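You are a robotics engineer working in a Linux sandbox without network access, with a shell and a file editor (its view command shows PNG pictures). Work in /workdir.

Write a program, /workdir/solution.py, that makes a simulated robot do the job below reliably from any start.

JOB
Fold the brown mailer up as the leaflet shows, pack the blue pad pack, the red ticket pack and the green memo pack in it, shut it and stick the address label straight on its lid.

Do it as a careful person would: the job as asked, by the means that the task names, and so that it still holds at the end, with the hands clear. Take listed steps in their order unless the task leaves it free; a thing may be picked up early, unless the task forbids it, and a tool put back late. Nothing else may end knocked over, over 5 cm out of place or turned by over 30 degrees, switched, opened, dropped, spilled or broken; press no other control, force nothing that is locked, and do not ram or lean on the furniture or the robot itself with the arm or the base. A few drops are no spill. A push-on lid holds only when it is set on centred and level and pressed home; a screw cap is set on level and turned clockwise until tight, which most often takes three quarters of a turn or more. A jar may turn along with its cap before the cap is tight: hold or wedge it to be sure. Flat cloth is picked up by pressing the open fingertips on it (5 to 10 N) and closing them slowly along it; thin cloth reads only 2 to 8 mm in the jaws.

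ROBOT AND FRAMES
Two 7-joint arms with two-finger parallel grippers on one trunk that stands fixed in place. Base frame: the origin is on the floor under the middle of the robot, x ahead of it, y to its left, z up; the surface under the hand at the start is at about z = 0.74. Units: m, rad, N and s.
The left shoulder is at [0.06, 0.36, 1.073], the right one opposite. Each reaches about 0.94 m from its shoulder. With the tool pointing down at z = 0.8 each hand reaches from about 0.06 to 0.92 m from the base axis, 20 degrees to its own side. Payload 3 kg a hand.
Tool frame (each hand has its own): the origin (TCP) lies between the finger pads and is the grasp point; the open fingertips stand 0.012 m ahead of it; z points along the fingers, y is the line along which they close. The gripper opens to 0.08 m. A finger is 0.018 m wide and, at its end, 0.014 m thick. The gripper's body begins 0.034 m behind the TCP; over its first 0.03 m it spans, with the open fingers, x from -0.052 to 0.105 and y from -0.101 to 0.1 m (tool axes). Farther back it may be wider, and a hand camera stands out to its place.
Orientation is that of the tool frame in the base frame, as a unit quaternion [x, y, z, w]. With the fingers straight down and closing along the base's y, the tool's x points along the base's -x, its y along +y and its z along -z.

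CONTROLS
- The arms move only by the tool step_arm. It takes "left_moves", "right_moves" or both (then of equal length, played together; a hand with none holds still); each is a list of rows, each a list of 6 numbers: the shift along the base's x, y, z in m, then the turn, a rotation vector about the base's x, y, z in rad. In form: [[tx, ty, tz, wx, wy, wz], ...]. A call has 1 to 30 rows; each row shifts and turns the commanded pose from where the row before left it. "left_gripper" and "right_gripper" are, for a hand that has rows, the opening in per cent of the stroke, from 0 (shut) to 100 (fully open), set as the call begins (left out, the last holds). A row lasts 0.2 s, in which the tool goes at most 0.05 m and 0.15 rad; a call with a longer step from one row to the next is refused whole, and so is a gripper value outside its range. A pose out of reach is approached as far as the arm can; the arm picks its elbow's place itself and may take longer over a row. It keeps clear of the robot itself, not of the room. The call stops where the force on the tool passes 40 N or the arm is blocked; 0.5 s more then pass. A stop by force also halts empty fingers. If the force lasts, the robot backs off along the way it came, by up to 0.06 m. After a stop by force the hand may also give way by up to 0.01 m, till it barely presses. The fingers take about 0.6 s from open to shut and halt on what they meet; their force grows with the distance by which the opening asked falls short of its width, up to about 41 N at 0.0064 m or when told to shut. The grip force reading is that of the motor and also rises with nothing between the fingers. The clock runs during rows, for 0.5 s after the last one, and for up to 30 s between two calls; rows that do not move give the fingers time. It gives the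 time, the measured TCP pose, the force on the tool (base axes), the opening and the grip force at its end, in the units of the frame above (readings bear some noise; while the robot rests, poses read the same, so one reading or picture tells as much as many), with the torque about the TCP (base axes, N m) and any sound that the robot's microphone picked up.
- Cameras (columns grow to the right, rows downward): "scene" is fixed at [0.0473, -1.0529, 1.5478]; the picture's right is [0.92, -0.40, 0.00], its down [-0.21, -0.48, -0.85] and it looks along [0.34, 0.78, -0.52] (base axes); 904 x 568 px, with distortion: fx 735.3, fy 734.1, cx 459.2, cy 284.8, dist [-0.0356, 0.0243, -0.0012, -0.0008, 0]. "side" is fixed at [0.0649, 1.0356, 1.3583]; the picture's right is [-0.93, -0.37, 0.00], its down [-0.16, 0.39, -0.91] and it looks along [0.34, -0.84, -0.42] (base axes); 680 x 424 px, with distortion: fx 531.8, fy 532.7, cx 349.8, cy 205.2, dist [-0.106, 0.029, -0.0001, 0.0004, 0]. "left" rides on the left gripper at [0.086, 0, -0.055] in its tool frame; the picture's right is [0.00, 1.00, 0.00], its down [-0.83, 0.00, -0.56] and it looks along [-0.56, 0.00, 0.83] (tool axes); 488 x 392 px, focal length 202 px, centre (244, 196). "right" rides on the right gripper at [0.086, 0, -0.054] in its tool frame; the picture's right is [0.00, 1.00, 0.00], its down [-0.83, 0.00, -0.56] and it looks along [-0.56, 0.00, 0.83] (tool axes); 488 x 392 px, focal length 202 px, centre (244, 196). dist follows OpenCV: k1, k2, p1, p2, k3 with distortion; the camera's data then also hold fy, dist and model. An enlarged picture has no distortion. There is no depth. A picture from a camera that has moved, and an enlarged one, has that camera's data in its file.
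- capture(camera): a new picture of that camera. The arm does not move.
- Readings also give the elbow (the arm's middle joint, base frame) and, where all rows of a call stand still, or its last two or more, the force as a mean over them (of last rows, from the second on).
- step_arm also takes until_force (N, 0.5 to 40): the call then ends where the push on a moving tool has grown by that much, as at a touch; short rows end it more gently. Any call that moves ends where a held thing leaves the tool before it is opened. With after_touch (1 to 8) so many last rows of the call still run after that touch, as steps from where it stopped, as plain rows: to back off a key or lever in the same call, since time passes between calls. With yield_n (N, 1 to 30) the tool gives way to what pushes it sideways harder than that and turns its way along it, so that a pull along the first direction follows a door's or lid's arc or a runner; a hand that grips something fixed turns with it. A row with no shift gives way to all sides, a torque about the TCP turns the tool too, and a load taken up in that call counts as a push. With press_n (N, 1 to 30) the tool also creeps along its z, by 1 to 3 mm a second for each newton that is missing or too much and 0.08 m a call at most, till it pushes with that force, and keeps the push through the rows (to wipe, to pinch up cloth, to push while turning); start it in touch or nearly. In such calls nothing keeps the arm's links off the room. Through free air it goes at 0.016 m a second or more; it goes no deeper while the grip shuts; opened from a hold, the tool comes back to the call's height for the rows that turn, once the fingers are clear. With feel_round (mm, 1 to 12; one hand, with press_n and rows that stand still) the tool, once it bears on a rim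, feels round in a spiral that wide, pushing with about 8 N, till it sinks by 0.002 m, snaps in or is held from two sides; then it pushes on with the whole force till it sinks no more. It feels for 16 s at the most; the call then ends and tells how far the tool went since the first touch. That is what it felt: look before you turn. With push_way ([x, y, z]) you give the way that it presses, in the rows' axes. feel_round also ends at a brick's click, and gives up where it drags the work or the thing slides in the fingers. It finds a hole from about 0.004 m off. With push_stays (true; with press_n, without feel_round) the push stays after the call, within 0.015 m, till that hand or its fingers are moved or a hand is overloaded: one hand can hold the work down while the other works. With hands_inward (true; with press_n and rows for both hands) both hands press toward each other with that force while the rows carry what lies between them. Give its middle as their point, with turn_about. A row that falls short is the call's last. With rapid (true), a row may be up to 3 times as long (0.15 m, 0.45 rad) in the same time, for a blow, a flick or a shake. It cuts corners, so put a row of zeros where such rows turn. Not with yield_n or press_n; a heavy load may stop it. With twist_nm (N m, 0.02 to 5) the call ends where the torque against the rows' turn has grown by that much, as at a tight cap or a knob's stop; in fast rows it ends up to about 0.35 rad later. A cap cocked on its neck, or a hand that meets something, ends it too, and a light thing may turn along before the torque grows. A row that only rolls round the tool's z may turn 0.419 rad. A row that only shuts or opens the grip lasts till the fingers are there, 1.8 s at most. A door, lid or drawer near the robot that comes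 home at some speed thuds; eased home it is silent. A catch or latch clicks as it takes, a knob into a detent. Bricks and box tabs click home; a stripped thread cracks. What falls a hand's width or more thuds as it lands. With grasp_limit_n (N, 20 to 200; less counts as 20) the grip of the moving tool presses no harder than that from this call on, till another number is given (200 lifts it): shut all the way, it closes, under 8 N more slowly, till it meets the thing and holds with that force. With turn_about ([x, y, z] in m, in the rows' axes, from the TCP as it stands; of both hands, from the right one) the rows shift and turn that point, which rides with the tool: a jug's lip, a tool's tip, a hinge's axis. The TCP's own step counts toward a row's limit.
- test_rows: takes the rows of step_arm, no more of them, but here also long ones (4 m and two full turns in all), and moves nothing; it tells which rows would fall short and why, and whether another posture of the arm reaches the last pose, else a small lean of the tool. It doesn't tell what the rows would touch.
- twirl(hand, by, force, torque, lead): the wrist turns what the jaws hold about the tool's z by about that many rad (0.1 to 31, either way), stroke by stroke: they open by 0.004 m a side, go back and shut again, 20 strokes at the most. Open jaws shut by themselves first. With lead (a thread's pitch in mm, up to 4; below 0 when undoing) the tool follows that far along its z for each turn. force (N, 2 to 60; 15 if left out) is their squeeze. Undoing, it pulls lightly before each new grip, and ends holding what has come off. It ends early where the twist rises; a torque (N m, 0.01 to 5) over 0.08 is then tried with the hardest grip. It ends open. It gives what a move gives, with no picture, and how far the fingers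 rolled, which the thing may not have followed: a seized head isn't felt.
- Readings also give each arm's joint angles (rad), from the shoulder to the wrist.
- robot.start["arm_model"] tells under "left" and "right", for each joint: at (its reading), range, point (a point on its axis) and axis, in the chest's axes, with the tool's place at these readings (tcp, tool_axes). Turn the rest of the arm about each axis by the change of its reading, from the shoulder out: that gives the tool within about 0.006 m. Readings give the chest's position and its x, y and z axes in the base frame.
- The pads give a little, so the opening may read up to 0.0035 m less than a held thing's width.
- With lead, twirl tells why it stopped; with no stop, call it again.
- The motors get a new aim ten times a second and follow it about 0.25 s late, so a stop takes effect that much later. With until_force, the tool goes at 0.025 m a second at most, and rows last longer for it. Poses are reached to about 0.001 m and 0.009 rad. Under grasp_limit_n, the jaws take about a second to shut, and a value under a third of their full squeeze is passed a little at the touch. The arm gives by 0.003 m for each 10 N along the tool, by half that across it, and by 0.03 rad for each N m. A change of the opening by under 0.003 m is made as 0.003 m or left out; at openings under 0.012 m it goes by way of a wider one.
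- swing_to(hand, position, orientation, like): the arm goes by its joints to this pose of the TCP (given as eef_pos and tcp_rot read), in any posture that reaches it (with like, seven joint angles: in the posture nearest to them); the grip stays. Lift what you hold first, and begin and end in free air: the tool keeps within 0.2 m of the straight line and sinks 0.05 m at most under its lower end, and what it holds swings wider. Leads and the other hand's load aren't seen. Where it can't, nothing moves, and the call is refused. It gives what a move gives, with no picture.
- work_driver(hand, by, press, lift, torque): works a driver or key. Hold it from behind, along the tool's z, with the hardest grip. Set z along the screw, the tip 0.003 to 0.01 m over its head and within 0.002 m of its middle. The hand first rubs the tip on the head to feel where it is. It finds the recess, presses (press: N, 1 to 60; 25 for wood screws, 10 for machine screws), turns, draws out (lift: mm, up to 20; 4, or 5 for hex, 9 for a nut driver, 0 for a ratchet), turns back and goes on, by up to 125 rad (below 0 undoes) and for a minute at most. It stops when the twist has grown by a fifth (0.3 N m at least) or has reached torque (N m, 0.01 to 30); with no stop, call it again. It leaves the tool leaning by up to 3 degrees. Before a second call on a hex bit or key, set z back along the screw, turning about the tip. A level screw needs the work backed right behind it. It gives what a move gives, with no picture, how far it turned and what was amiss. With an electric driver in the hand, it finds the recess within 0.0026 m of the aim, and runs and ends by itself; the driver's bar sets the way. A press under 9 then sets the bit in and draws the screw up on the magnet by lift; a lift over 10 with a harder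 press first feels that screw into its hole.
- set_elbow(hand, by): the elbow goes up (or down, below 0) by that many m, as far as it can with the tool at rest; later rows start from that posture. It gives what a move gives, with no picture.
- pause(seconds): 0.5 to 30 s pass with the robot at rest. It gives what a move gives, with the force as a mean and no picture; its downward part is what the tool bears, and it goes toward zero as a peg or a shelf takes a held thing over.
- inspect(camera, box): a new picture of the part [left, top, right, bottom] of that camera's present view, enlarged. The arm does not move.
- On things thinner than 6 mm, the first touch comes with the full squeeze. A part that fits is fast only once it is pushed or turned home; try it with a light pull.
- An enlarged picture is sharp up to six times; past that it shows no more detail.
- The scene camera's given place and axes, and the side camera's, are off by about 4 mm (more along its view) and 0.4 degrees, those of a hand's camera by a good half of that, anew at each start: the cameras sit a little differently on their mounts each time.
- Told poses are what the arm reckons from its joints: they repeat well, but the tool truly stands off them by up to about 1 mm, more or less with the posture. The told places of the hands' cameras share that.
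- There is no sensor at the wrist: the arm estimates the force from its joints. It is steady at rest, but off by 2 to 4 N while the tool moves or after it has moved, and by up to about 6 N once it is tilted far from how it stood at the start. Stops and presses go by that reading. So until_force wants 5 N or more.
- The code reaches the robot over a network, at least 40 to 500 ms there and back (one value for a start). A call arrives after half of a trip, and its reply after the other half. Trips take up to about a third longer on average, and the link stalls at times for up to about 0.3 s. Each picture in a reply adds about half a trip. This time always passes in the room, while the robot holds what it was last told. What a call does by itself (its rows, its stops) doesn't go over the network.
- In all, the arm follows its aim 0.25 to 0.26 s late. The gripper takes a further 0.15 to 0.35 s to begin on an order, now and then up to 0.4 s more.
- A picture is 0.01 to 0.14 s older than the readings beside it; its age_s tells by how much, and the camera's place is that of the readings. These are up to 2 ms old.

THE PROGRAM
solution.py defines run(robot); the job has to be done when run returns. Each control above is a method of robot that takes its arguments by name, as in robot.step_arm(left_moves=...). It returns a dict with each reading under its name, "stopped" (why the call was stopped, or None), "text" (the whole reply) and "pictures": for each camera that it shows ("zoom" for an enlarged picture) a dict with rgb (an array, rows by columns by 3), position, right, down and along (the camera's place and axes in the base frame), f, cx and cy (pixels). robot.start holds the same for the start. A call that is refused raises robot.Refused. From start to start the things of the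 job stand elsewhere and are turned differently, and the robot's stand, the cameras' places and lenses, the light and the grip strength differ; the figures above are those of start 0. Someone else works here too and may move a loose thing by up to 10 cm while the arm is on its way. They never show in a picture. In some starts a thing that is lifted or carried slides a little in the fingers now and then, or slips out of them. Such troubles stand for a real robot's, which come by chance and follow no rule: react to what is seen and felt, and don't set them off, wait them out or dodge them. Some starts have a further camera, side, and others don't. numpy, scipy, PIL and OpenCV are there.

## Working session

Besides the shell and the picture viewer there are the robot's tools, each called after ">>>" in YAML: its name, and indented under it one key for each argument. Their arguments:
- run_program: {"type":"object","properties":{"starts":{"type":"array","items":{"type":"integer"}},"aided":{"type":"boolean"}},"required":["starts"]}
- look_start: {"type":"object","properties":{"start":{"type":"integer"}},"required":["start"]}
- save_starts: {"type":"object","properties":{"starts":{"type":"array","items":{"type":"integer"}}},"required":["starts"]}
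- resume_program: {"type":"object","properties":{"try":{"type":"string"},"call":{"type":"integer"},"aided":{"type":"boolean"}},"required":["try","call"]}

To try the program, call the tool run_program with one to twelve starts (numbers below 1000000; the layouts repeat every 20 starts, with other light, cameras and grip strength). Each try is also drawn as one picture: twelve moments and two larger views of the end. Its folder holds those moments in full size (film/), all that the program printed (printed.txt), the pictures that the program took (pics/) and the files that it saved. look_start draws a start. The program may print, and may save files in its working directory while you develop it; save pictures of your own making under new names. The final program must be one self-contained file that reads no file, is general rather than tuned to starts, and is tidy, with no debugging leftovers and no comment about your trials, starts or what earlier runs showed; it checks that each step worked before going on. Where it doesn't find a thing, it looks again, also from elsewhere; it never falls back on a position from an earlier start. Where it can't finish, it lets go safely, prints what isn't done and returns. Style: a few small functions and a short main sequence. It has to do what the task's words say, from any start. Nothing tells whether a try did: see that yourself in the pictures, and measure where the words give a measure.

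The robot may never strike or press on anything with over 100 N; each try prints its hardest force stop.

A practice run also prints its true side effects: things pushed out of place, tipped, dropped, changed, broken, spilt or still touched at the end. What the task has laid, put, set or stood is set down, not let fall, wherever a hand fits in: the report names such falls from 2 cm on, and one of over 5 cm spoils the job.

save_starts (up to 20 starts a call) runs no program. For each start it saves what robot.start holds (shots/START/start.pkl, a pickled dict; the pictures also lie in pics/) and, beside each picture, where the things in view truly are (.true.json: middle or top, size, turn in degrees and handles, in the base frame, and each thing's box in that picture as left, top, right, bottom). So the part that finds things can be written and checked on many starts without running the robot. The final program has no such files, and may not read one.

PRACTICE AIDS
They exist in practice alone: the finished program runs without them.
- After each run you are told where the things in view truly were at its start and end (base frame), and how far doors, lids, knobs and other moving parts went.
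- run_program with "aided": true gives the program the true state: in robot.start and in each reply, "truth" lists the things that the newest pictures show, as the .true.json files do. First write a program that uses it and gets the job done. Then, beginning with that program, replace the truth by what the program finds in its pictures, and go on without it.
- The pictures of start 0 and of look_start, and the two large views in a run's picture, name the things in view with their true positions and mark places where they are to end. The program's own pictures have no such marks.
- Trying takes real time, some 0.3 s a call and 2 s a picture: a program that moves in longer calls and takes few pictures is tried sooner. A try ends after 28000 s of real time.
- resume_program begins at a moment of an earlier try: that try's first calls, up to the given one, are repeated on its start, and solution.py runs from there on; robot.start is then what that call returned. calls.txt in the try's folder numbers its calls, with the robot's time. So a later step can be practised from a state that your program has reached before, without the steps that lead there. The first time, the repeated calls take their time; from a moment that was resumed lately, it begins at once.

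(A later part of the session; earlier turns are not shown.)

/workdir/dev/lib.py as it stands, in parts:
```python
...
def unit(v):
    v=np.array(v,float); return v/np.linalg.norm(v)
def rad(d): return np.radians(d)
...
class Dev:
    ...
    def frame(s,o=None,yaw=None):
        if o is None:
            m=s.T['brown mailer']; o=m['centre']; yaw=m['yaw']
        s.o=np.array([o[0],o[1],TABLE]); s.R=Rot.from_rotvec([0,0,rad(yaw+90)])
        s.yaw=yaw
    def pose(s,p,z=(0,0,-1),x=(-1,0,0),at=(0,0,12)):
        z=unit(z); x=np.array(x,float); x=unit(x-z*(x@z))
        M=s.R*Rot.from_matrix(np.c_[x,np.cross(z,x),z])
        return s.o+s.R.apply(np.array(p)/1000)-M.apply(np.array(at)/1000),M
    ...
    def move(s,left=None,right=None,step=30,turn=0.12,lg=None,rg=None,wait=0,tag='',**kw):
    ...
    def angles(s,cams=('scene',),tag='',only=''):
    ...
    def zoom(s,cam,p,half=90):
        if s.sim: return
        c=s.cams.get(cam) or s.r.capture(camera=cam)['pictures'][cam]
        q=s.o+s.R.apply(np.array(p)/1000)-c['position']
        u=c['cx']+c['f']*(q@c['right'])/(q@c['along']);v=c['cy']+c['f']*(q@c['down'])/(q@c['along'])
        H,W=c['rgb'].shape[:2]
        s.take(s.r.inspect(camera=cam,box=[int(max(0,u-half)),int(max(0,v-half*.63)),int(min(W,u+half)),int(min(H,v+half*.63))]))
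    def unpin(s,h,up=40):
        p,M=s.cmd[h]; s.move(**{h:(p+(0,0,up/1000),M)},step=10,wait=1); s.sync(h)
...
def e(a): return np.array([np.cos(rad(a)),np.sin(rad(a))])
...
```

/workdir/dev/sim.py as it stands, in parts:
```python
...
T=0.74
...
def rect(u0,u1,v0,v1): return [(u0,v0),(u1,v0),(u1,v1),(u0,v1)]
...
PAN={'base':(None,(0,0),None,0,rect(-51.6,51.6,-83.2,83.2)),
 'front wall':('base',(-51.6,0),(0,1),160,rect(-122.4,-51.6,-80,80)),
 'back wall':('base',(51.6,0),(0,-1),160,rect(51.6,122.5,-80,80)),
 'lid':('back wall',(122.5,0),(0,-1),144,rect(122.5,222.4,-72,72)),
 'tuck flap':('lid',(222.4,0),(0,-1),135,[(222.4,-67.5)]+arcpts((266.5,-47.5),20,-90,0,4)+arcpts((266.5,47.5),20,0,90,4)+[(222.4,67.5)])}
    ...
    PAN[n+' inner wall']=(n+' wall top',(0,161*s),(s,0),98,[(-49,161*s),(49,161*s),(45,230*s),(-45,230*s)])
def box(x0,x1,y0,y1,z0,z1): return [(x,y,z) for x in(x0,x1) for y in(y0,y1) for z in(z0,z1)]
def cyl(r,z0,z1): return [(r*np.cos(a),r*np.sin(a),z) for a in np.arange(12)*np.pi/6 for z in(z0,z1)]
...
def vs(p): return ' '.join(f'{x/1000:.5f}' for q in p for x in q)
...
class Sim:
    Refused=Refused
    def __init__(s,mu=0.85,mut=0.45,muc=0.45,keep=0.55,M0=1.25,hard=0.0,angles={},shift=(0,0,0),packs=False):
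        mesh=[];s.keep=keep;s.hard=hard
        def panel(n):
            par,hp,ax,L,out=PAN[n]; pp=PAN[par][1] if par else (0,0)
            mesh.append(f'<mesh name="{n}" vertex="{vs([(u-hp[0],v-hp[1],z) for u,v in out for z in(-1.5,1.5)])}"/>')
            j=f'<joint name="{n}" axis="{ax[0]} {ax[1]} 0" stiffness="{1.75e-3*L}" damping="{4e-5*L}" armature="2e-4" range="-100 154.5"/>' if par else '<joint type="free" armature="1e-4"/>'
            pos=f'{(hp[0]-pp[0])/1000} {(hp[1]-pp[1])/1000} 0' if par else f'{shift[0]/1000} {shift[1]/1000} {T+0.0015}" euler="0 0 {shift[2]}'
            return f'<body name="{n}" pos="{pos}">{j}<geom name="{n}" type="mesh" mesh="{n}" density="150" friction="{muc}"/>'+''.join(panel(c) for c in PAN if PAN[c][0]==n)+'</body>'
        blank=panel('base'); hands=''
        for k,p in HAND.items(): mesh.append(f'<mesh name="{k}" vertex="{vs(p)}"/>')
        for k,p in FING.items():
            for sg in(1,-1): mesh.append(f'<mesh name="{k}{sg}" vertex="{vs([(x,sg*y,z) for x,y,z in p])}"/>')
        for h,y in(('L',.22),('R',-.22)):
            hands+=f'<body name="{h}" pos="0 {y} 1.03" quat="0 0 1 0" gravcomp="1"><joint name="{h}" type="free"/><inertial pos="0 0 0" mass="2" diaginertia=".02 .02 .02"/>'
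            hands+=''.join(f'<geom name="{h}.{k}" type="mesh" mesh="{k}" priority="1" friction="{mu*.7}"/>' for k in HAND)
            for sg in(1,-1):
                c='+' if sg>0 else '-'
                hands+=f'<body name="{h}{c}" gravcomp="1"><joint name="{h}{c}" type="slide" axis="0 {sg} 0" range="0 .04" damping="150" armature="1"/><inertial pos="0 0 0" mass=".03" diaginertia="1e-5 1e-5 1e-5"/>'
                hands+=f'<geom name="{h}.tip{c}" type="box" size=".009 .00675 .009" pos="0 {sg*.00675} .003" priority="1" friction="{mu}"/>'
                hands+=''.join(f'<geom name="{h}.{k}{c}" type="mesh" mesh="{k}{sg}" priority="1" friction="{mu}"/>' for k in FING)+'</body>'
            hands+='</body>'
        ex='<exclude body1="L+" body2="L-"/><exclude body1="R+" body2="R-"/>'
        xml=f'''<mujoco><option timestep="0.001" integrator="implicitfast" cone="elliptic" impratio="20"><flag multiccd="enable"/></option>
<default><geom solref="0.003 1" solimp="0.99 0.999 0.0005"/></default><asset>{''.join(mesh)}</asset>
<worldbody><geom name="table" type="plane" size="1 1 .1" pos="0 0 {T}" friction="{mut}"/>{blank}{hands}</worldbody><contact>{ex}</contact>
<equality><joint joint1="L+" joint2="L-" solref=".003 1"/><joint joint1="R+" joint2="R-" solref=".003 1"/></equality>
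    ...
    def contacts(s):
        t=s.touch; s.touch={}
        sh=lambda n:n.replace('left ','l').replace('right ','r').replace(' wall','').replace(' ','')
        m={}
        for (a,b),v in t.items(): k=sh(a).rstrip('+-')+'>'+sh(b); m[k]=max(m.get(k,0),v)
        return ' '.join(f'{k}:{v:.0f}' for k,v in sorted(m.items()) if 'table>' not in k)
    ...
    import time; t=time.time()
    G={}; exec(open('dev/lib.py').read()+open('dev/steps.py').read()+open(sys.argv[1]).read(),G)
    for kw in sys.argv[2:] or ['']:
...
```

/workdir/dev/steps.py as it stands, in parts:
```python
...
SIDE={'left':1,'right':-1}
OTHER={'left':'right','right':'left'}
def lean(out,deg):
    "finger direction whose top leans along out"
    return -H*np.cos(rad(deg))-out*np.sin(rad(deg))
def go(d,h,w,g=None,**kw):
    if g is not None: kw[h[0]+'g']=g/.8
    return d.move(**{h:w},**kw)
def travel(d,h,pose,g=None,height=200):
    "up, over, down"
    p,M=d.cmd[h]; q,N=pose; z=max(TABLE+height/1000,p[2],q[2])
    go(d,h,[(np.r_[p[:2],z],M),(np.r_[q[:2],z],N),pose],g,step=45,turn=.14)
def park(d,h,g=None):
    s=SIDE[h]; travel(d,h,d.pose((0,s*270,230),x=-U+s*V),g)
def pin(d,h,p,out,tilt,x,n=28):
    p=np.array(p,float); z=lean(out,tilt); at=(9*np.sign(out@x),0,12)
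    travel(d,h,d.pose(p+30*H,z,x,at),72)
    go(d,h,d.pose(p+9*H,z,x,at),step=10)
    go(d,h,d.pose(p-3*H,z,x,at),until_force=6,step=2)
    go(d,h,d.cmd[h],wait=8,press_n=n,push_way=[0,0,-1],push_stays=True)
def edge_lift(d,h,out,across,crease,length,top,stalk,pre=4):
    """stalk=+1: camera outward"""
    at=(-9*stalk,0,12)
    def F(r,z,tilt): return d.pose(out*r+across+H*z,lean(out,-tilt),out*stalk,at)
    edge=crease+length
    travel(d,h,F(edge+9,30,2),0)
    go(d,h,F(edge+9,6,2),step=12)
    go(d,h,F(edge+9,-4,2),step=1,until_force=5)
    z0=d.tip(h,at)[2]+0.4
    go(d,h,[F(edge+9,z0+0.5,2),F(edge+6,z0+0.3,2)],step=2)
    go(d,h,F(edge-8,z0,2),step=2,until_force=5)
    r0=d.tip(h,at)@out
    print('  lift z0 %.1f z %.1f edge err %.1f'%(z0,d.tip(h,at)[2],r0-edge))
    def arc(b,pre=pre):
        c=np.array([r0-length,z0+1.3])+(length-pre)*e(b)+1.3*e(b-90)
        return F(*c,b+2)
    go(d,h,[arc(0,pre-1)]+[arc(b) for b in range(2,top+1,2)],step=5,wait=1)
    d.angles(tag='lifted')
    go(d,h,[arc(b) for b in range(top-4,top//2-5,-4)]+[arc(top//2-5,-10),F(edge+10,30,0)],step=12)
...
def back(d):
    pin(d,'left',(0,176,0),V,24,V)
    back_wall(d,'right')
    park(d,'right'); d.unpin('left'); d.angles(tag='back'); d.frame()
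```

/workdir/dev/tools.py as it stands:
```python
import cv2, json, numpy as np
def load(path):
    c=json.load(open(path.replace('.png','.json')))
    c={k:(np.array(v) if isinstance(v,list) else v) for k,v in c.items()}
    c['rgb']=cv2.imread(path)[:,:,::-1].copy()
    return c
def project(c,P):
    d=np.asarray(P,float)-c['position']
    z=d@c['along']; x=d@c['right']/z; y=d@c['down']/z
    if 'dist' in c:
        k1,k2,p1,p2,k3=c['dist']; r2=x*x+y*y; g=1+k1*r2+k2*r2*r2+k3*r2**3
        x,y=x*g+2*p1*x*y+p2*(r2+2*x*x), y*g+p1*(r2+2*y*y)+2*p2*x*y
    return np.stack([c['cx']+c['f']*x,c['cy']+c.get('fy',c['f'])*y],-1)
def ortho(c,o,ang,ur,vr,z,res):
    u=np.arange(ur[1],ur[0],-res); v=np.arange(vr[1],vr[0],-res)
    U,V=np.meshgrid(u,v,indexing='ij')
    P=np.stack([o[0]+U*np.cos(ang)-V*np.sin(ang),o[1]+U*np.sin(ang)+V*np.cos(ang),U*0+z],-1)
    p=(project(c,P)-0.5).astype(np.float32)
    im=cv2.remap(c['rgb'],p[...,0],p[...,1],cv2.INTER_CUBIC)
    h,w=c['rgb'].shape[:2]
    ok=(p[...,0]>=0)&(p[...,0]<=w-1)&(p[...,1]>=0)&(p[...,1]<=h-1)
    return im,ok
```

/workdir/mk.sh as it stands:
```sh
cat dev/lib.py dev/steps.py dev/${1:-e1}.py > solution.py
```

View /workdir/pics/a.png

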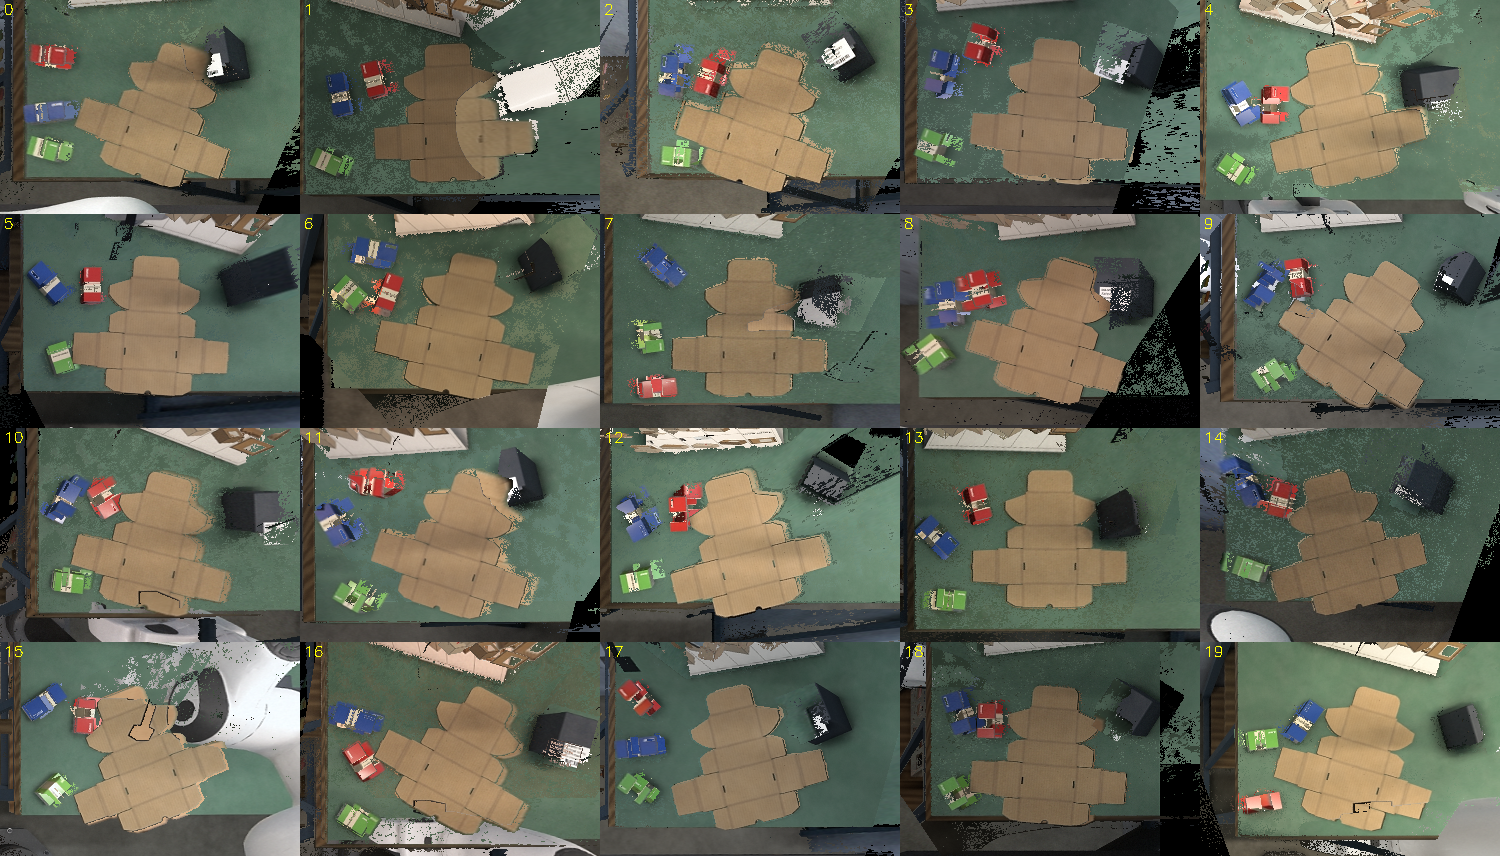

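```bash
cd /workdir
python - <<'EOF'
s=open('dev/sim.py').read()
s=s.replace("shift=(0,0,0),packs=False):","shift=(0,0,0),packs=False,edge=-130):")
s=s.replace('''<geom name="table" type="plane" size="1 1 .1" pos="0 0 {T}" friction="{mut}"/>''','''<geom name="table" type="box" size=".5 .6 .02" pos="{.5+edge/1000} 0 {T-.02}" friction="{mut}"/>''')
old=s[s.index("            mesh.append(f'<mesh name=\"{n}\" vertex"):s.index("            j=f'<joint")]
new="""            parts=PARTS.get(n,[out])
            for i,o in enumerate(parts): mesh.append(f'<mesh name="{n}{i or ""}" vertex="{vs([(u-hp[0],v-hp[1],z) for u,v in o for z in(-1.5,1.5)])}"/>')
            geoms=''.join(f'<geom name="{n}{i or ""}" type="mesh" mesh="{n}{i or ""}" density="150" friction="{muc}"/>' for i in range(len(parts)))
"""
s=s.replace(old,new)
s=s.replace("""{j}<geom name="{n}" type="mesh" mesh="{n}" density="150" friction="{muc}"/>'+""","""{j}{geoms}'+""")
s=s.replace("def box(x0,","""PARTS={'base':[rect(-11,11,-74.3,74.3),rect(-51.6,-11,-83.2,83.2),rect(11,51.6,-83.2,83.2),rect(-11,11,78.7,83.2),rect(-11,11,-83.2,-78.7)]}
for n,s in (('left',1),('right',-1)): PARTS[n+' inner wall']=[PAN[n+' inner wall'][4],rect(-9,9,229*s,232.8*s)]
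def box(x0,""",1)
s=s.replace("sh(a).rstrip('+-')+'>'+sh(b)","sh(a).rstrip('+-01234')+'>'+sh(b).rstrip('234')")
open('dev/sim.py','w').write(s)
s=open('dev/steps.py').read()
s=s[:s.index('def edge_lift')]
s+='''def turned(vec,axis,deg): return Rot.from_rotvec(axis*rad(deg)).apply(vec)
def relocate(d,tag=''):
    d.angles(tag=tag,cams=('scene',)); d.frame()
def drag(d,h,du):
    z=lean(U,0); at=(0,0,12)
    travel(d,h,d.pose((10,0,25),z,-U),72)
    go(d,h,d.pose((10,0,9),z,-U),step=10)
    go(d,h,d.pose((10,0,-3),z,-U),until_force=6,step=2)
    p,M=d.cmd[h]
    go(d,h,(p+d.R.apply(U*du/1000),M),step=4,press_n=8,push_way=[0,0,-1],wait=1)
    d.unpin(h); relocate(d,'dragged')
def front_wall(d,h):
    v=SIDE[h]*35
    def F(b,r,tilt,z=12):
        c=np.array([51.6,1.5])+r*e(b)+1.5*e(b-90)
        return d.pose((-c[0],v,c[1]),lean(-U,tilt),-U,(-9,0,z))
    d.free=True
    travel(d,h,F(20,95,28,-8),0)
    go(d,h,[F(0,90,28,-8),F(0,73,28,-8)],step=10)
    go(d,h,[F(b,69.5,28,-8) for b in range(4,40,5)],step=6); d.angles(tag='front 39')
    d.free=False
    go(d,h,[F(b,68,28-(b-40)*.2,-4) for b in range(45,76,6)],step=8); d.angles(tag='front 75')
    for bs in ((85,95,105),(115,125,135),(143,)):
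        go(d,h,[F(b,58,20) for b in bs],step=6,wait=1,tag='' if d.sim or bs[0]<140 else 'x'); d.angles(tag=f'front {bs[-1]}')
    go(d,h,d.cmd[h],wait=50)
    go(d,h,[F(b,60,20) for b in (130,110,90,70)]+[F(55,70,20),F(65,130,10)],step=20)
def grip_pose(d,h,W,up=0,back=0,pitch=0):
    s=SIDE[h]; T=lambda x:turned(x,V,W-90-pitch)
    return d.pose(np.array([-51.6,s*45,1.5+up])+T((52+back)*H),T(lean(s*V,30)),T(s*V))
def hold(d,h,W0,W=90):
    travel(d,h,grip_pose(d,h,W0,back=50),44)
    go(d,h,grip_pose(d,h,W0),step=15)
    go(d,h,d.cmd[h],0,wait=4)
    go(d,h,[grip_pose(d,h,w) for w in np.linspace(W0,W,4)],step=8,wait=1)
def let_go(d,h):
    go(d,h,d.cmd[h],50,wait=4)
    go(d,h,grip_pose(d,h,85,back=60),step=20)
def front_ear(d,h):
    s=SIDE[h]
    def F(g,z=38,r=36):
        c=np.array([-51.6,s*80,z])
        along=s*V*np.cos(rad(g))+U*np.sin(rad(g)); back=-U*np.cos(rad(g))+s*V*np.sin(rad(g))
        reach=1.5+9*abs(back[0])+6.75*abs(back[1])
        return d.pose(c+along*r+back*reach,-H,-U,(0,-s*42.75,12))
    travel(d,h,F(-15),72)
    for gs in ((0,15,30,45,60),(75,90,105,120),(135,145,152)):
        go(d,h,[F(g) for g in gs],step=8,wait=1); d.angles(tag=f'fe {gs[-1]}')
    go(d,h,d.cmd[h],wait=25)
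    go(d,h,[F(g) for g in (130,110,90,70)]+[F(70,100)],step=20); d.angles(tag='fe off')
def side_up(d,h):
    s=SIDE[h]; o=OTHER[h]
    def F(a,r,tilt,z,up=0):
        c=np.array([83.2,1.5+up])+r*e(a)+1.5*e(a-90)
        return d.pose((0,s*c[0],c[1]),lean(s*V,tilt),s*V,(-9,0,z))
    travel(d,h,F(0,170,27,-8,35),0)
    go(d,o,grip_pose(d,o,90,up=35),step=10,wait=2); d.angles(tag='raised')
    go(d,h,F(0,146,27,-8,33),step=8)
    d.move(**{o:grip_pose(d,o,90),h:F(14,145,30,-6)},step=5,wait=1); d.angles(tag='lowered')
    go(d,h,[F(a,143,30,-6) for a in range(20,51,6)],step=10); d.angles(tag='side 50')
    go(d,h,[F(a,135,max(10,88-a),12) for a in (62,70,80,90,98)],step=10,wait=1); d.angles(tag='side 98')
    go(d,h,[F(70,135,20,12),F(40,135,40,12),F(40,190,20,12)],step=25); d.angles(tag='side off')
'''
open('dev/steps.py','w').write(s)
EOF
cat > dev/e1.py <<'EOF'
def run(robot):
    d=Dev(robot); d.frame()
    d.view=dict(centre=(0,0,90),views=((0,0),),scale=0.55)
    park(d,'right')
    drag(d,'left',-35)
    pin(d,'left',(45,15,0),U,36,-U)
    front_wall(d,'right')
    park(d,'right'); d.unpin('left'); relocate(d,'front')
    hold(d,'left',72); d.angles(tag='held')
    front_ear(d,'right')
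    side_up(d,'right')
EOF
python dev/sim.py dev/e1.py
```

```text
== 
 dragged @-23,0,2,0d t0  | L.tip>base:24
 front 39 @1,-0,2,0d t0 front=37 | L.tip>base:15 R.shank>front:12
 front 75 @1,-0,2,0d t0 front=74 | L.tip>base:14 R.shank>front:5 R.tip>front:4
 front 105 @1,-0,4,0d t3 back=3 front=101 | L.tip>base:15 R.tip>front:4
 front 135 @1,-0,2,0d t0 front=133 | L.tip>base:16 R.tip>front:6
 front 143 @1,-0,2,0d t0 front=138 lfe=-4 rfe=-4 | L.tip>base:14 R.tip>front:11 base>lfrontear:57 base>rfrontear:57 lfrontear>louter:16 rfrontear>router:16
 front @1,-0,2,0d t0 front=69 | L.tip>base:16 R.tip>front:12 base>lfrontear:57 base>rfrontear:57 lfrontear>louter:11 rfrontear>router:11
 held @0,0,2,-0d t0 front=90 | L.tip>front:20
 fe 60 @2,3,2,2d t0 front=91 rfe=53 | L.tip>front:34 R.shank>rfrontear:4
 fe 120 @0,1,2,0d t0 front=90 rfe=122 | L.tip>front:25 R.shank>rfrontear:9
 fe 152 @-0,1,2,-0d t0 front=90 rfe=151 | L.tip>front:20 R.shank>rfrontear:4
 fe off @0,0,2,-0d t0 front=90 rfe=76 | L.tip>front:24 R.shank>rfrontear:5
 raised @-0,0,29,0d t8 front=81 rfe=76 | L.tip>front:20
 lowered @-0,5,3,0d t1 front=90 rfe=76 rinner=9 router=4 rtop=9 | L.tip>front:23 R.tip>rinner1:6
 side 50 @0,1,2,0d t0 front=90 rfe=85 rinner=6 router=36 rtop=19 | L.tip>front:22 R.tip>rinner:2 R.tip>rinner1:7 rfrontear>router:11
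 side 98 @0,1,2,0d t0 front=90 rfe=90 rinner=5 router=87 rtop=17 | L.tip>front:20 R.tip>rinner:2 rfrontear>router:2
 side off @0,1,2,-0d t0 front=90 rfe=85 router=39 rtop=8 | L.tip>front:21 R.tip>rinner:1 rfrontear>router:1
took 25
```

```bash
cd /workdir; python - <<'EOF'
s=open('dev/steps.py').read()
s=s[:s.index('def side_up')]
s+='''def roll(d,h):
    s=SIDE[h]; o=OTHER[h]
    def P(a,t,i,r,up=0): return np.array([83.2,1.5+up])+71.1*e(a)+6.7*e(a+t)+r*e(a+t+i)+1.5*e(a+t+i-90)
    def G(c,al,y,z=12,u=0): return d.pose((u,s*c[0],c[1]),lean(s*V,al),-U,(0,-s*y,z))
    travel(d,h,G(P(0,0,0,95,45),25,13.5,0),0)
    go(d,o,grip_pose(d,o,90,up=48),step=10,wait=2); d.angles(tag='raised')
    go(d,h,G(P(0,0,0,70,42),25,13.5,0,20),step=8)
    d.move(**{o:grip_pose(d,o,90),h:G(P(8,10,6,67),25,13.5,0,20)},step=5,wait=1); d.angles(tag='lowered')
    go(d,h,[G(P(a,12,6,67),25,13.5,0,20) for a in range(14,51,6)],step=10); d.angles(tag='side 50')
    go(d,h,[G(P(a,14,7,55),25,13.5,12,20*(90-a)/30) for a in (60,70,80,90)],step=10,wait=1); d.angles(tag='side 90')
    go(d,h,G(P(90,30,9,52),25,13.5),step=10)
    go(d,h,G(P(90,30,9,52),25,13.5+30),step=30,wait=2)
    go(d,h,d.cmd[h],60,wait=4)
    go(d,h,[G(P(90,t,10,52),25,43.5) for t in (35,45,55)],step=8,wait=1); d.angles(tag='top 55')
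    go(d,h,[G(P(90,t,10,40),20,30) for t in (65,80,90)],step=8,wait=1); d.angles(tag='top 90')
    for t,i,al in ((105,12,14),(108,25,10),(108,35,7),(106,46,4),(100,62,2),(85,86,0),(90,90,0)):
        c=P(90,t,i,40); w=(85-c[0])/np.cos(rad(al))
        go(d,h,G(c,al,w/2),step=6,wait=1)
        go(d,h,d.cmd[h],w if i<90 else 0,wait=4,tag='' if d.sim else 'x'); d.angles(tag=f'roll {t},{i} w{w:.0f}')
    go(d,h,d.cmd[h],40,wait=5); d.angles(tag='open')
    go(d,h,d.pose((0,s*80,130))); d.angles(tag='up')
'''
open('dev/steps.py','w').write(s)
EOF
cat > dev/e1.py <<'EOF'
SIM=dict(angles={'front wall':78,'right front ear':90,'right back ear':90,'back wall':80},edge=-100)
def run(robot):
    d=Dev(robot); d.frame()
    park(d,'right')
    hold(d,'left',76); d.angles(tag='held')
    d.view=dict(centre=(0,-90,70),views=((0,0),),scale=0.9)
    roll(d,'right')
EOF
python dev/sim.py dev/e1.py
```

```text
== 
 held @0,-0,2,-0d t0 back=78 front=90 rbe=90 rfe=90 | L.tip>front:20
 raised @-6,-0,26,0d t27 back=74 front=63 rbe=90 rfe=90 | L.tip>front:21
 lowered @0,0,2,-0d t0 back=78 front=90 rbe=90 rfe=90 | L.tip>front:22
 side 50 @0,0,2,0d t0 back=78 front=90 rbe=90 rfe=90 | L.tip>front:22
 side 90 @0,0,2,-0d t0 back=78 front=90 rbe=90 rfe=90 | L.tip>front:19
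 top 55 @0,0,2,0d t0 back=78 front=90 rbe=90 rfe=90 | L.tip>front:21
 top 90 @-0,0,2,-0d t0 back=78 front=90 rbe=90 rfe=90 | L.tip>front:19
 roll 105,12 w46 @0,0,2,0d t0 back=78 front=90 rbe=90 rfe=90 | L.tip>front:20
 roll 108,25 w39 @0,0,2,0d t0 back=78 front=90 rbe=90 rfe=90 | L.tip>front:22
 roll 108,35 w34 @-0,0,2,0d t0 back=78 front=90 rbe=90 rfe=90 | L.tip>front:19
 roll 106,46 w28 @0,0,2,0d t0 back=78 front=90 rbe=90 rfe=90 | L.tip>front:20
 roll 100,62 w22 @-0,0,2,0d t0 back=78 front=90 rbe=90 rfe=90 | L.tip>front:20
 roll 85,86 w16 @0,0,2,0d t0 back=78 front=90 rbe=90 rfe=90 | L.tip>front:22
 roll 90,90 w10 @-0,0,2,-0d t0 back=78 front=90 rbe=90 rfe=90 | L.tip>front:19 R.tip>rfrontear:19
 open @0,0,2,0d t0 back=78 front=90 rbe=90 rfe=90 | L.tip>front:20 R.tip>rfrontear:15
 up @0,0,2,0d t0 back=78 front=90 rbe=90 rfe=90 | L.tip>front:19
took 7
```

```bash
cd /workdir; python - <<'EOF'
s=open('dev/steps.py').read()
s=s.replace('''def grip_pose(d,h,W,up=0,back=0,pitch=0):
    s=SIDE[h]; T=lambda x:turned(x,V,W-90-pitch)
    return d.pose(np.array([-51.6,s*45,1.5+up])+T((52+back)*H),T(lean(s*V,30)),T(s*V))''','''def grip_pose(d,h,W,up=0,back=0,pitch=0,tip=0):
    s=SIDE[h]; T=lambda x:turned(x,V,W-90-pitch); K=lambda x:turned(x,U,-s*tip)
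    return d.pose(np.array([-51.6,s*83,up])+K(-s*38*V+1.5*H+T((52+back)*H)),K(T(lean(s*V,30))),K(T(s*V)))''')
s=s.replace("grip_pose(d,o,90,up=48)","grip_pose(d,o,90,tip=8.5)").replace("G(P(0,0,0,70,42),25,13.5,0,20)","G(P(0,0,0,66,42),25,13.5,0,20)")
open('dev/steps.py','w').write(s)
EOF
python dev/sim.py dev/e1.py
```

```text
== 
 held @0,-0,2,-0d t0 back=78 front=90 rbe=90 rfe=90 | L.tip>front:20
 raised @-0,5,11,0d t5 back=80 front=90 rbe=90 rfe=90 | L.tip>front:20 lbackear>louter:8
 lowered @0,1,2,0d t0 back=78 front=90 rbe=90 rfe=90 | L.tip>front:22 lbackear>louter:4
 side 50 @-0,0,2,0d t0 back=78 front=90 rbe=90 rfe=90 | L.tip>front:19
 side 90 @0,-0,2,0d t0 back=78 front=90 rbe=90 rfe=90 | L.tip>front:20
 top 55 @0,-0,2,-0d t0 back=78 front=90 rbe=90 rfe=90 | L.tip>front:21
 top 90 @0,-0,2,0d t0 back=78 front=90 rbe=90 rfe=90 | L.tip>front:22
 roll 105,12 w46 @0,-0,2,-0d t0 back=78 front=90 rbe=90 rfe=90 | L.tip>front:19
 roll 108,25 w39 @0,-0,2,0d t0 back=78 front=90 rbe=90 rfe=90 | L.tip>front:20
 roll 108,35 w34 @0,0,2,0d t0 back=78 front=90 rbe=90 rfe=90 | L.tip>front:20
 roll 106,46 w28 @0,-0,2,0d t0 back=78 front=90 rbe=90 rfe=90 | L.tip>front:21
 roll 100,62 w22 @0,0,2,0d t0 back=78 front=90 rbe=90 rfe=90 | L.tip>front:23
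 roll 85,86 w16 @0,0,2,0d t0 back=78 front=90 rbe=90 rfe=90 | L.tip>front:19
 roll 90,90 w10 @0,-0,2,-0d t0 back=78 front=90 rbe=90 rfe=90 | L.tip>front:19 R.tip>rfrontear:19
 open @0,-0,2,-0d t0 back=78 front=90 rbe=90 rfe=90 | L.tip>front:19 R.tip>rfrontear:15
 up @-0,-0,2,-0d t0 back=78 front=90 rbe=90 rfe=90 | L.tip>front:19
took 7
```

```bash
cd /workdir; python - <<'EOF'
s=open('dev/steps.py').read()
s=s.replace('''def grip_pose(d,h,W,up=0,back=0,pitch=0,tip=0):''','''def grip_pose(d,h,W,up=0,back=0,pitch=0,tip=0,far=230):''')
s=s.replace("np.array([-51.6,s*83,up])+K(-s*38*V+","np.array([-51.6,s*far,up])+K(s*(45-far)*V+")
s=s[:s.index('def roll')]
s+='''def touch(d,p,n,z,x,yc=0,half=13.5):
    "pose with the fingertip's end resting on the plane through p with outward normal n"
    x=unit(x-z*(x@z)); y=np.cross(z,x)
    return d.pose(p+n*(9*abs(x@n)+half*abs(y@n)),z,x,(0,yc,12))
def roll(d,h,far=230):
    s=SIDE[h]; o=OTHER[h]; out=s*V
    def P(a,t,i,r,up=0):
        c=np.array([83.2,1.5+up])+71.1*e(a)+6.7*e(a+t)+r*e(a+t+i)+1.5*e(a+t+i-90); return c[0]*out+c[1]*H
    def N(b): n=e(b-90); return n[0]*out+n[1]*H
    def F(p,tilt,z): return d.pose(p+25*U,lean(out,tilt),out,(-9,0,z))
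    def T(a,t,i,r,al,yaw=90,w=0,u=0):
        z=lean(out,al); x=turned(unit(out-z*(z@out)),z,-s*yaw)
        return touch(d,P(a,t,i,r)+u*U,N(a+t+i),z,x,*((-s*(w/2+6.75),6.75) if w else ()))
    travel(d,h,F(P(0,0,0,90,24),20,-8),0)
    go(d,o,grip_pose(d,o,90,tip=np.degrees(24/(230+far)),far=far),step=6,wait=2); d.angles(tag='raised')
    go(d,h,F(P(0,0,0,68,24),20,-8),step=8)
    d.move(**{o:grip_pose(d,o,90),h:F(P(4,8,6,67),24,-6)},step=4,wait=1); d.angles(tag='lowered')
    go(d,h,[F(P(a,12,6,67),30,-6) for a in range(10,47,6)],step=10); d.angles(tag='side 46')
    go(d,h,[T(55,14,7,60,30,0,u=20),T(68,14,7,55,25,0,u=15)]+[T(70,14,7,52,25,y) for y in (20,40,60,75,90)],step=10,wait=1); d.angles(tag='yawed')
    go(d,h,T(70,14,7,52,25,w=64),step=30)
    go(d,h,d.cmd[h],64,wait=4)
    go(d,h,[T(a,t,9,50,25,w=64) for a,t in ((80,14),(90,16),(90,30),(90,45),(90,58))],step=8,wait=1); d.angles(tag='top 58')
    go(d,h,[T(90,t,10,46,20,w=64) for t in (70,82,92)],step=8,wait=1); d.angles(tag='top 92')
    for t,i,al in ((105,12,14),(108,25,10),(108,35,7),(106,46,4),(100,62,2),(85,86,0),(90,90,0)):
        c=P(90,t,i,40); w=(85-c@out)/np.cos(rad(al))
        go(d,h,d.pose(c,lean(out,al),-U,(0,-s*w/2,12)),step=6,wait=1)
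        go(d,h,d.cmd[h],w if i<90 else 0,wait=4,tag='' if d.sim else 'x'); d.angles(tag=f'roll {t},{i} w{w:.0f}')
    go(d,h,d.cmd[h],40,wait=5); d.angles(tag='open')
    go(d,h,d.pose((0,s*80,130))); d.angles(tag='up')
'''
open('dev/steps.py','w').write(s)
EOF
sed -i "s/'right front ear':90,'right back ear':90/'ear':90/" dev/e1.py; python dev/sim.py dev/e1.py
```

```text
== 
 held @0,-0,2,0d t0 back=78 front=90 lbe=90 lfe=90 rbe=90 rfe=90 | L.tip>front:21
 raised @-0,0,10,-0d t5 back=78 front=86 lbe=90 lfe=90 louter=3 rbe=90 rfe=90 | L.tip>front:22 R.tip>table:4
 lowered @-1,4,3,0d t1 back=78 front=90 lbe=90 lfe=90 rbe=90 rfe=90 rinner=6 router=3 rtop=6 | L.tip>front:20 R.tip>rinner:5 R.tip>table:18
 side 46 @-0,2,2,0d t0 back=78 front=90 lbe=90 lfe=90 rbe=90 rfe=90 rinner=6 router=49 rtop=6 | L.tip>front:21 R.shank>rinner:6 R.tip>rinner:7
 yawed @0,0,2,0d t0 back=78 front=90 lbe=90 lfe=90 rbe=90 rfe=90 rinner=5 router=74 rtop=5 | L.tip>front:23 R.shank>rinner:32 R.tip>rinner:20
 top 58 @0,1,2,0d t0 back=78 front=90 lbe=90 lfe=90 rbe=90 rfe=90 rinner=9 router=90 rtop=56 | L.tip>front:22 R.shank>rinner1:1 R.tip>rinner:3 rfrontear>router:4
 top 92 @0,1,2,0d t0 back=78 front=90 lbe=90 lfe=90 rbe=90 rfe=90 rinner=10 router=89 rtop=92 | L.tip>front:20 R.tip>rinner:3 rbackear>rwalltop:2 rfrontear>router:3
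 roll 105,12 w46 @0,0,2,0d t0 back=78 front=90 lbe=90 lfe=90 rbe=89 rfe=90 rinner=27 router=88 rtop=92 | L.tip>front:20 R.tip>rinner:6 R.tip>router:3 rbackear>rinner:5 rbackear>router:1 rbackear>rwalltop:6 rfrontear>router:5
 roll 108,25 w39 @0,0,2,0d t0 back=79 front=90 lbe=90 lfe=90 rbe=89 rfe=90 rinner=43 router=89 rtop=92 | L.tip>front:20 R.tip>rinner:4 R.tip>router:3 rbackear>rinner:5 rbackear>router:2 rbackear>rwalltop:5
 roll 108,35 w34 @0,0,2,-0d t0 back=79 front=90 lbe=90 lfe=90 rbe=89 rfe=90 rinner=53 router=89 rtop=91 | L.tip>front:20 R.tip>rinner:5 R.tip>router:7 rbackear>rinner:3 rbackear>router:2 rbackear>rwalltop:4
 roll 106,46 w28 @0,0,2,-0d t0 back=79 front=90 lbe=90 lfe=90 rbe=89 rfe=90 rinner=62 router=89 rtop=91 | L.tip>front:20 R.tip>rinner:6 R.tip>router:8 rbackear>rinner:3 rbackear>router:1 rbackear>rwalltop:5
 roll 100,62 w22 @0,0,2,-0d t0 back=79 front=90 lbe=90 lfe=90 rbe=90 rfe=90 rinner=71 router=89 rtop=90 | L.tip>front:19 R.tip>rinner:3 R.tip>router:4 rbackear>rinner:4 rbackear>router:2 rbackear>rwalltop:4
 roll 85,86 w16 @0,-0,2,-0d t0 back=78 front=90 lbe=90 lfe=90 rbe=90 rfe=90 rinner=85 router=89 rtop=83 | L.tip>front:22 R.tip>rinner:25 R.tip>router:21 base>rinner1:18 rbackear>rinner:4 rbackear>router:2
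 roll 90,90 w10 @0,0,2,-0d t0 back=78 front=90 lbe=90 lfe=90 rbe=90 rfe=90 rinner=109 router=90 rtop=71 | L.tip>front:21 R.tip>rinner:46 R.tip>router:44 base>rinner1:56 rbackear>rinner:9 rbackear>router:2 rfrontear>rinner:13 rfrontear>router:2
 open @0,0,2,-0d t0 back=78 front=90 lbe=90 lfe=90 rbe=90 rfe=90 rinner=107 router=90 rtop=72 | L.tip>front:21 R.tip>rinner:42 R.tip>router:40 base>rinner1:7 rbackear>rinner:6 rbackear>router:1 rfrontear>rinner:11 rfrontear>router:1
 up @0,0,2,0d t0 back=78 front=90 lbe=90 lfe=90 rbe=90 rfe=90 rinner=107 router=90 rtop=72 | L.tip>front:19 base>rinner1:7 rfrontear>rinner:3 rfrontear>router:0
took 9
```

```bash
cd /workdir; python - <<'EOF'
s=open('dev/steps.py').read()
s=s.replace("F(P(0,0,0,90,24),20,-8)","F(P(0,0,0,90,28),20,-6)").replace("np.degrees(24/","np.degrees(28/").replace("F(P(0,0,0,68,24),20,-8)","F(P(0,0,0,68,28),20,-6)").replace("F(P(4,8,6,67),24,-6)","F(P(7,7,6,67),24,-6)")
s=s.replace("[F(P(a,12,6,67),30,-6) for a in range(10,47,6)]","[F(P(a,7,6,67),30,-6) for a in range(12,61,6)]")
s=s.replace("[T(55,14,7,60,30,0,u=20),T(68,14,7,55,25,0,u=15)]+[T(70,14,7,52,25,y)","[T(70,7,6,54,28,0,u=20)]+[T(76,7,6,52,25,y)").replace("T(70,14,7,52,25,w=64)","T(76,7,6,52,25,w=64)").replace("((80,14),(90,16)","((84,8),(90,12)")
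open('dev/steps.py','w').write(s)
EOF
python dev/sim.py dev/e1.py | head -7 | cut -c1-250
cat > dev/e2.py <<'EOF'
def run(robot):
    d=Dev(robot); d.frame()
    park(d,'right')
    drag(d,'left',-35)
    pin(d,'left',(45,15,0),U,36,-U)
    front_wall(d,'right')
    park(d,'right'); d.unpin('left'); relocate(d,'front')
    hold(d,'left',76); d.angles(tag='held')
    front_ear(d,'right')
    roll(d,'right')
    d.zoom('scene',(0,-70,40))
EOF
sh mk.sh e2
```

```text
== 
 held @0,-0,2,0d t0 back=78 front=90 lbe=90 lfe=90 rbe=90 rfe=90 | L.tip>front:21
 raised @-0,1,11,-0d t6 back=78 front=85 lbe=90 lfe=90 louter=3 rbe=90 rfe=90 | L.tip>front:22
 lowered @-1,5,3,0d t1 back=78 front=90 lbe=90 lfe=90 rbe=90 rfe=90 rinner=8 router=3 rtop=8 | L.tip>front:21 R.tip>rinner:7
 side 46 @0,1,2,0d t0 back=78 front=90 lbe=90 lfe=90 rbe=90 rfe=90 rinner=5 router=63 rtop=5 | L.tip>front:22 R.shank>rinner:35 R.tip>rinner:23
 yawed @0,0,2,0d t0 back=78 front=90 lbe=90 lfe=90 rbe=90 rfe=90 rinner=5 router=77 rtop=5 | L.tip>front:23 R.tip>rinner:2 base>lfrontear:2 base>rfrontear:2
 top 58 @0,1,2,0d t0 back=78 front=90 lbe=90 lfe=90 rbe=90 rfe=90 rinner=9 router=90 rtop=56 | L.tip>front:22 R.shank>rinner1:1 R.tip>rinner:3 rfrontear>router:5
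```

>>> run_program:
  starts: [18]
  aided: true

```text
start 18: the program ran to its end; ended at 154 s after 86 calls; force stops 0; side effects: none; picture: runs/023_start18/film.png
truly, at the start (base frame, m): brown mailer middle [0.395, -0.028, 0.741], turned -95.0 degrees; blue pad pack middle [0.601, 0.227, 0.748], turned -161.0 degrees; brown mailer inside top [0.399, -0.029, 0.743], turned -95.0 degrees; red ticket pack middle [0.578, 0.139, 0.748], turned 178.0 degrees; green memo pack middle [0.365, 0.236, 0.748], turned -151.0 degrees; address label middle [0.562, -0.269, 0.816], turned -122.0 degrees; label feeder middle [0.606, -0.298, 0.777], turned -122.0 degrees; brown mailer right lid wing middle [0.558, -0.14, 0.741], turned to 0.0 degrees (shut 90.0, open 0.0); brown mailer right back ear middle [0.472, -0.138, 0.741], turned to 0.0 degrees (shut 90.0, open 0.0); brown mailer tuck flap middle [0.648, -0.049, 0.741], turned to -0.0 degrees (shut 90.0, open 0.0); brown mailer lid middle [0.567, -0.043, 0.741], turned to -0.0 degrees (shut 90.0, open 0.0); brown mailer left inner wall middle [0.411, 0.167, 0.741], turned to -0.0 degrees (shut 90.0, open 0.0); brown mailer back wall middle [0.482, -0.036, 0.741], turned to -0.0 degrees (shut 90.0, open 0.0); brown mailer left wall top middle [0.408, 0.129, 0.741], turned to -0.0 degrees (shut 90.0, open 0.0); brown mailer right wall top middle [0.382, -0.186, 0.741], turned to -0.0 degrees (shut 90.0, open 0.0); brown mailer right outer wall middle [0.385, -0.147, 0.741], turned to -0.0 degrees (shut 90.0, open 0.0)
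truly, at the end (base frame, m): brown mailer middle [0.373, -0.028, 0.741], turned -96.0 degrees; blue pad pack middle [0.601, 0.227, 0.748], turned -161.0 degrees; brown mailer inside top [0.377, -0.028, 0.743], turned -96.0 degrees; red ticket pack middle [0.578, 0.139, 0.748], turned 178.0 degrees; green memo pack middle [0.362, 0.241, 0.748], turned -156.0 degrees; address label middle [0.562, -0.269, 0.816], turned -122.0 degrees; brown mailer front wall middle [0.287, -0.019, 0.742], turned to 0.0 degrees (shut 90.0, open 0.0); brown mailer left front ear middle [0.299, 0.083, 0.742], turned to 0.0 degrees (shut 90.0, open 0.0); brown mailer left outer wall middle [0.386, 0.09, 0.742], turned to 0.0 degrees (shut 90.0, open 0.0); brown mailer left wall top middle [0.39, 0.129, 0.742], turned to 0.0 degrees (shut 90.0, open 0.0); brown mailer right outer wall middle [0.36, -0.146, 0.742], turned to 0.0 degrees (shut 90.0, open 0.0); brown mailer right wall top middle [0.356, -0.185, 0.742], turned to -0.0 degrees (shut 90.0, open 0.0); brown mailer left back ear middle [0.469, 0.065, 0.742], turned to 0.0 degrees (shut 90.0, open 0.0); brown mailer back wall middle [0.46, -0.037, 0.741], turned to -0.0 degrees (shut 90.0, open 0.0); brown mailer right back ear middle [0.447, -0.139, 0.742], turned to 0.0 degrees (shut 90.0, open 0.0); brown mailer right front ear middle [0.277, -0.121, 0.742], turned to 0.0 degrees (shut 90.0, open 0.0)
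truly, parts that move: brown mailer right lid wing turns from 90 (shut) to 0 (open) degrees: 0 at the start, 0 to 0 on the way, 0 at the end; brown mailer right back ear turns from 90 (shut) to 0 (open) degrees: 0 at the start, 0 to 0 on the way, 0 at the end; brown mailer tuck flap turns from 90 (shut) to 0 (open) degrees: -0 at the start, -0 to -0 on the way, -0 at the end; brown mailer lid turns from 90 (shut) to 0 (open) degrees: -0 at the start, -0 to -0 on the way, 0 at the end; brown mailer left inner wall turns from 90 (shut) to 0 (open) degrees: -0 at the start, -0 to -0 on the way, 0 at the end; brown mailer back wall turns from 90 (shut) to 0 (open) degrees: -0 at the start, -0 to -0 on the way, -0 at the end; brown mailer left wall top turns from 90 (shut) to 0 (open) degrees: -0 at the start, -0 to -0 on the way, 0 at the end; brown mailer right wall top turns from 90 (shut) to 0 (open) degrees: -0 at the start, -0 to -0 on the way, -0 at the end
 dragged @-23,-1,1,-1d t0  | 
  SHORT ["right hand out of reach, approached as far as the arm can: row 3 (row 3: the arm would meet the robot's body; short by 0.008 m and 0.0 rad)"]
  SHORT ["right hand out of reach, approached as far as the arm can: row 1 (row 1: the arm would meet the robot's body; short by 0.004 m and 0.0 rad)"]
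 front 39 @1,-1,1,0d t0  | 
 front 75 @1,-1,1,0d t0  | 
 front 105 @1,-1,1,0d t0  | 
 front 135 @1,-1,1,0d t0  | 
[40.9] x: R tip[-15.6 -34.6  35.4] err[-0.9  0.4  0.9] 0.1d F[-0.  -1.5  1.7] w0.0
 front 143 @1,-1,1,0d t0  | 
 front @1,-1,1,0d t0  | 
 held @0,0,1,0d t0  | 
 fe 60 @0,0,1,0d t0  | 
 fe 120 @0,0,1,0d t0  | 
 fe 152 @0,0,1,0d t0  | 
 fe off @0,0,1,0d t0  | 
 raised @0,0,1,0d t0  | 
 lowered @0,0,1,0d t0  | 
 side 46 @0,0,1,0d t0  | 
 yawed @0,0,1,0d t0  | 
 top 58 @0,0,1,0d t0  | 
 top 92 @0,0,1,0d t0  | 
  STOPPED stopped in row 2 (left hand): the arm was blocked (arm near the other arm); the commanded pose is now the measured one
[126.1] x: R tip[  0.1 -67.2  54.1] err[ 0.4 -0.8 -0.3] 0.1d F[ 0.4 -0.1  0.3] w45.9
 roll 105,12 w46 @0,0,1,0d t0  | 
[130.1] x: R tip[  0.6 -66.2  41.3] err[ 0.6 -0.4  0.3] 0.1d F[ 0.2 -0.3  1.1] w38.9
 roll 108,25 w39 @0,0,1,0d t0  | 
[133.7] x: R tip[  0.8 -68.7  37.5] err[ 0.7 -0.5  0.1] 0.1d F[ 0.2 -0.7  1.3] w33.9
 roll 108,35 w34 @0,0,1,0d t0  | 
[137.3] x: R tip[  0.4 -71.5  35.3] err[ 0.4 -0.7  0.2] 0.2d F[-0.2 -1.   1.1] w27.9
 roll 106,46 w28 @0,0,1,0d t0  | 
[141.1] x: R tip[  0.5 -74.3  33.4] err[ 0.4 -0.3 -0.1] 0.4d F[-0.1 -1.2  0.7] w21.9
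 roll 100,62 w22 @0,0,1,0d t0  | 
[144.7] x: R tip[  0.5 -77.8  34.2] err[ 0.5 -1.   0.3] 0.1d F[-0.2 -0.5  0.6] w15.9
 roll 85,86 w16 @0,0,1,0d t0  | 
[148.2] x: R tip[  0.8 -80.1  32.5] err[ 0.8 -0.2 -0.1] 0.1d F[-0.9 -0.7  0. ] w0.0
 roll 90,90 w10 @0,0,1,0d t0  | 
 open @0,0,1,0d t0  | 
 up @0,0,1,0d t0  |
```

```bash
cd /workdir; cat > dev/e3.py <<'EOF'
import re
def probe(d,h,poses):
    p0,M0=d.cmd[h]; rows=[]
    for p,M in poses:
        rows.append(list(np.r_[p-p0,(M*M0.inv()).as_rotvec()])); p0,M0=p,M
    r=d.r.test_rows(**{h+'_moves':rows}); return r
def run(robot):
    d=Dev(robot); d.frame((0,0),-90)
    park_=d.pose((450,450,300)); d.move(left=park_)
    r=probe(d,'right',[d.pose((400,-50,20),lean(-U,28),-U),d.pose((0,-50,20),lean(-U,28),-U)])
    print({k:v for k,v in r.items() if k!='pictures'})
    for y in (0,-150):
      for x,nm in ((-U,'x-U'),(-V,'x-V')):
        for tilt in (0,15,30,45):
            o=[]
            for h in (-10,50,120):
                t=probe(d,'right',[d.pose((450,y,h),lean(-U,tilt),x),d.pose((0,y,h),lean(-U,tilt),x)])['text']
                m=re.search(r'row (\d): ([^;]*); short by ([\d.]+) m',t)
                o.append(f'{m.group(1)}:{m.group(2)[-14:]}:{m.group(3)}' if m else t[:60])
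            print(y,nm,tilt,o)
EOF
sh mk.sh e3; python - <<'EOF'
import sys; sys.path.insert(0,'dev')
from tools import *
c=load('runs/002_start8/pics/012_right.png'); im,ok=ortho(c,(0,0),0,(-.1,.45),(-.5,.5),.74,.002); cv2.imwrite('pics/a.png',im[:,:,::-1])
EOF
```

```text
(no output)
```

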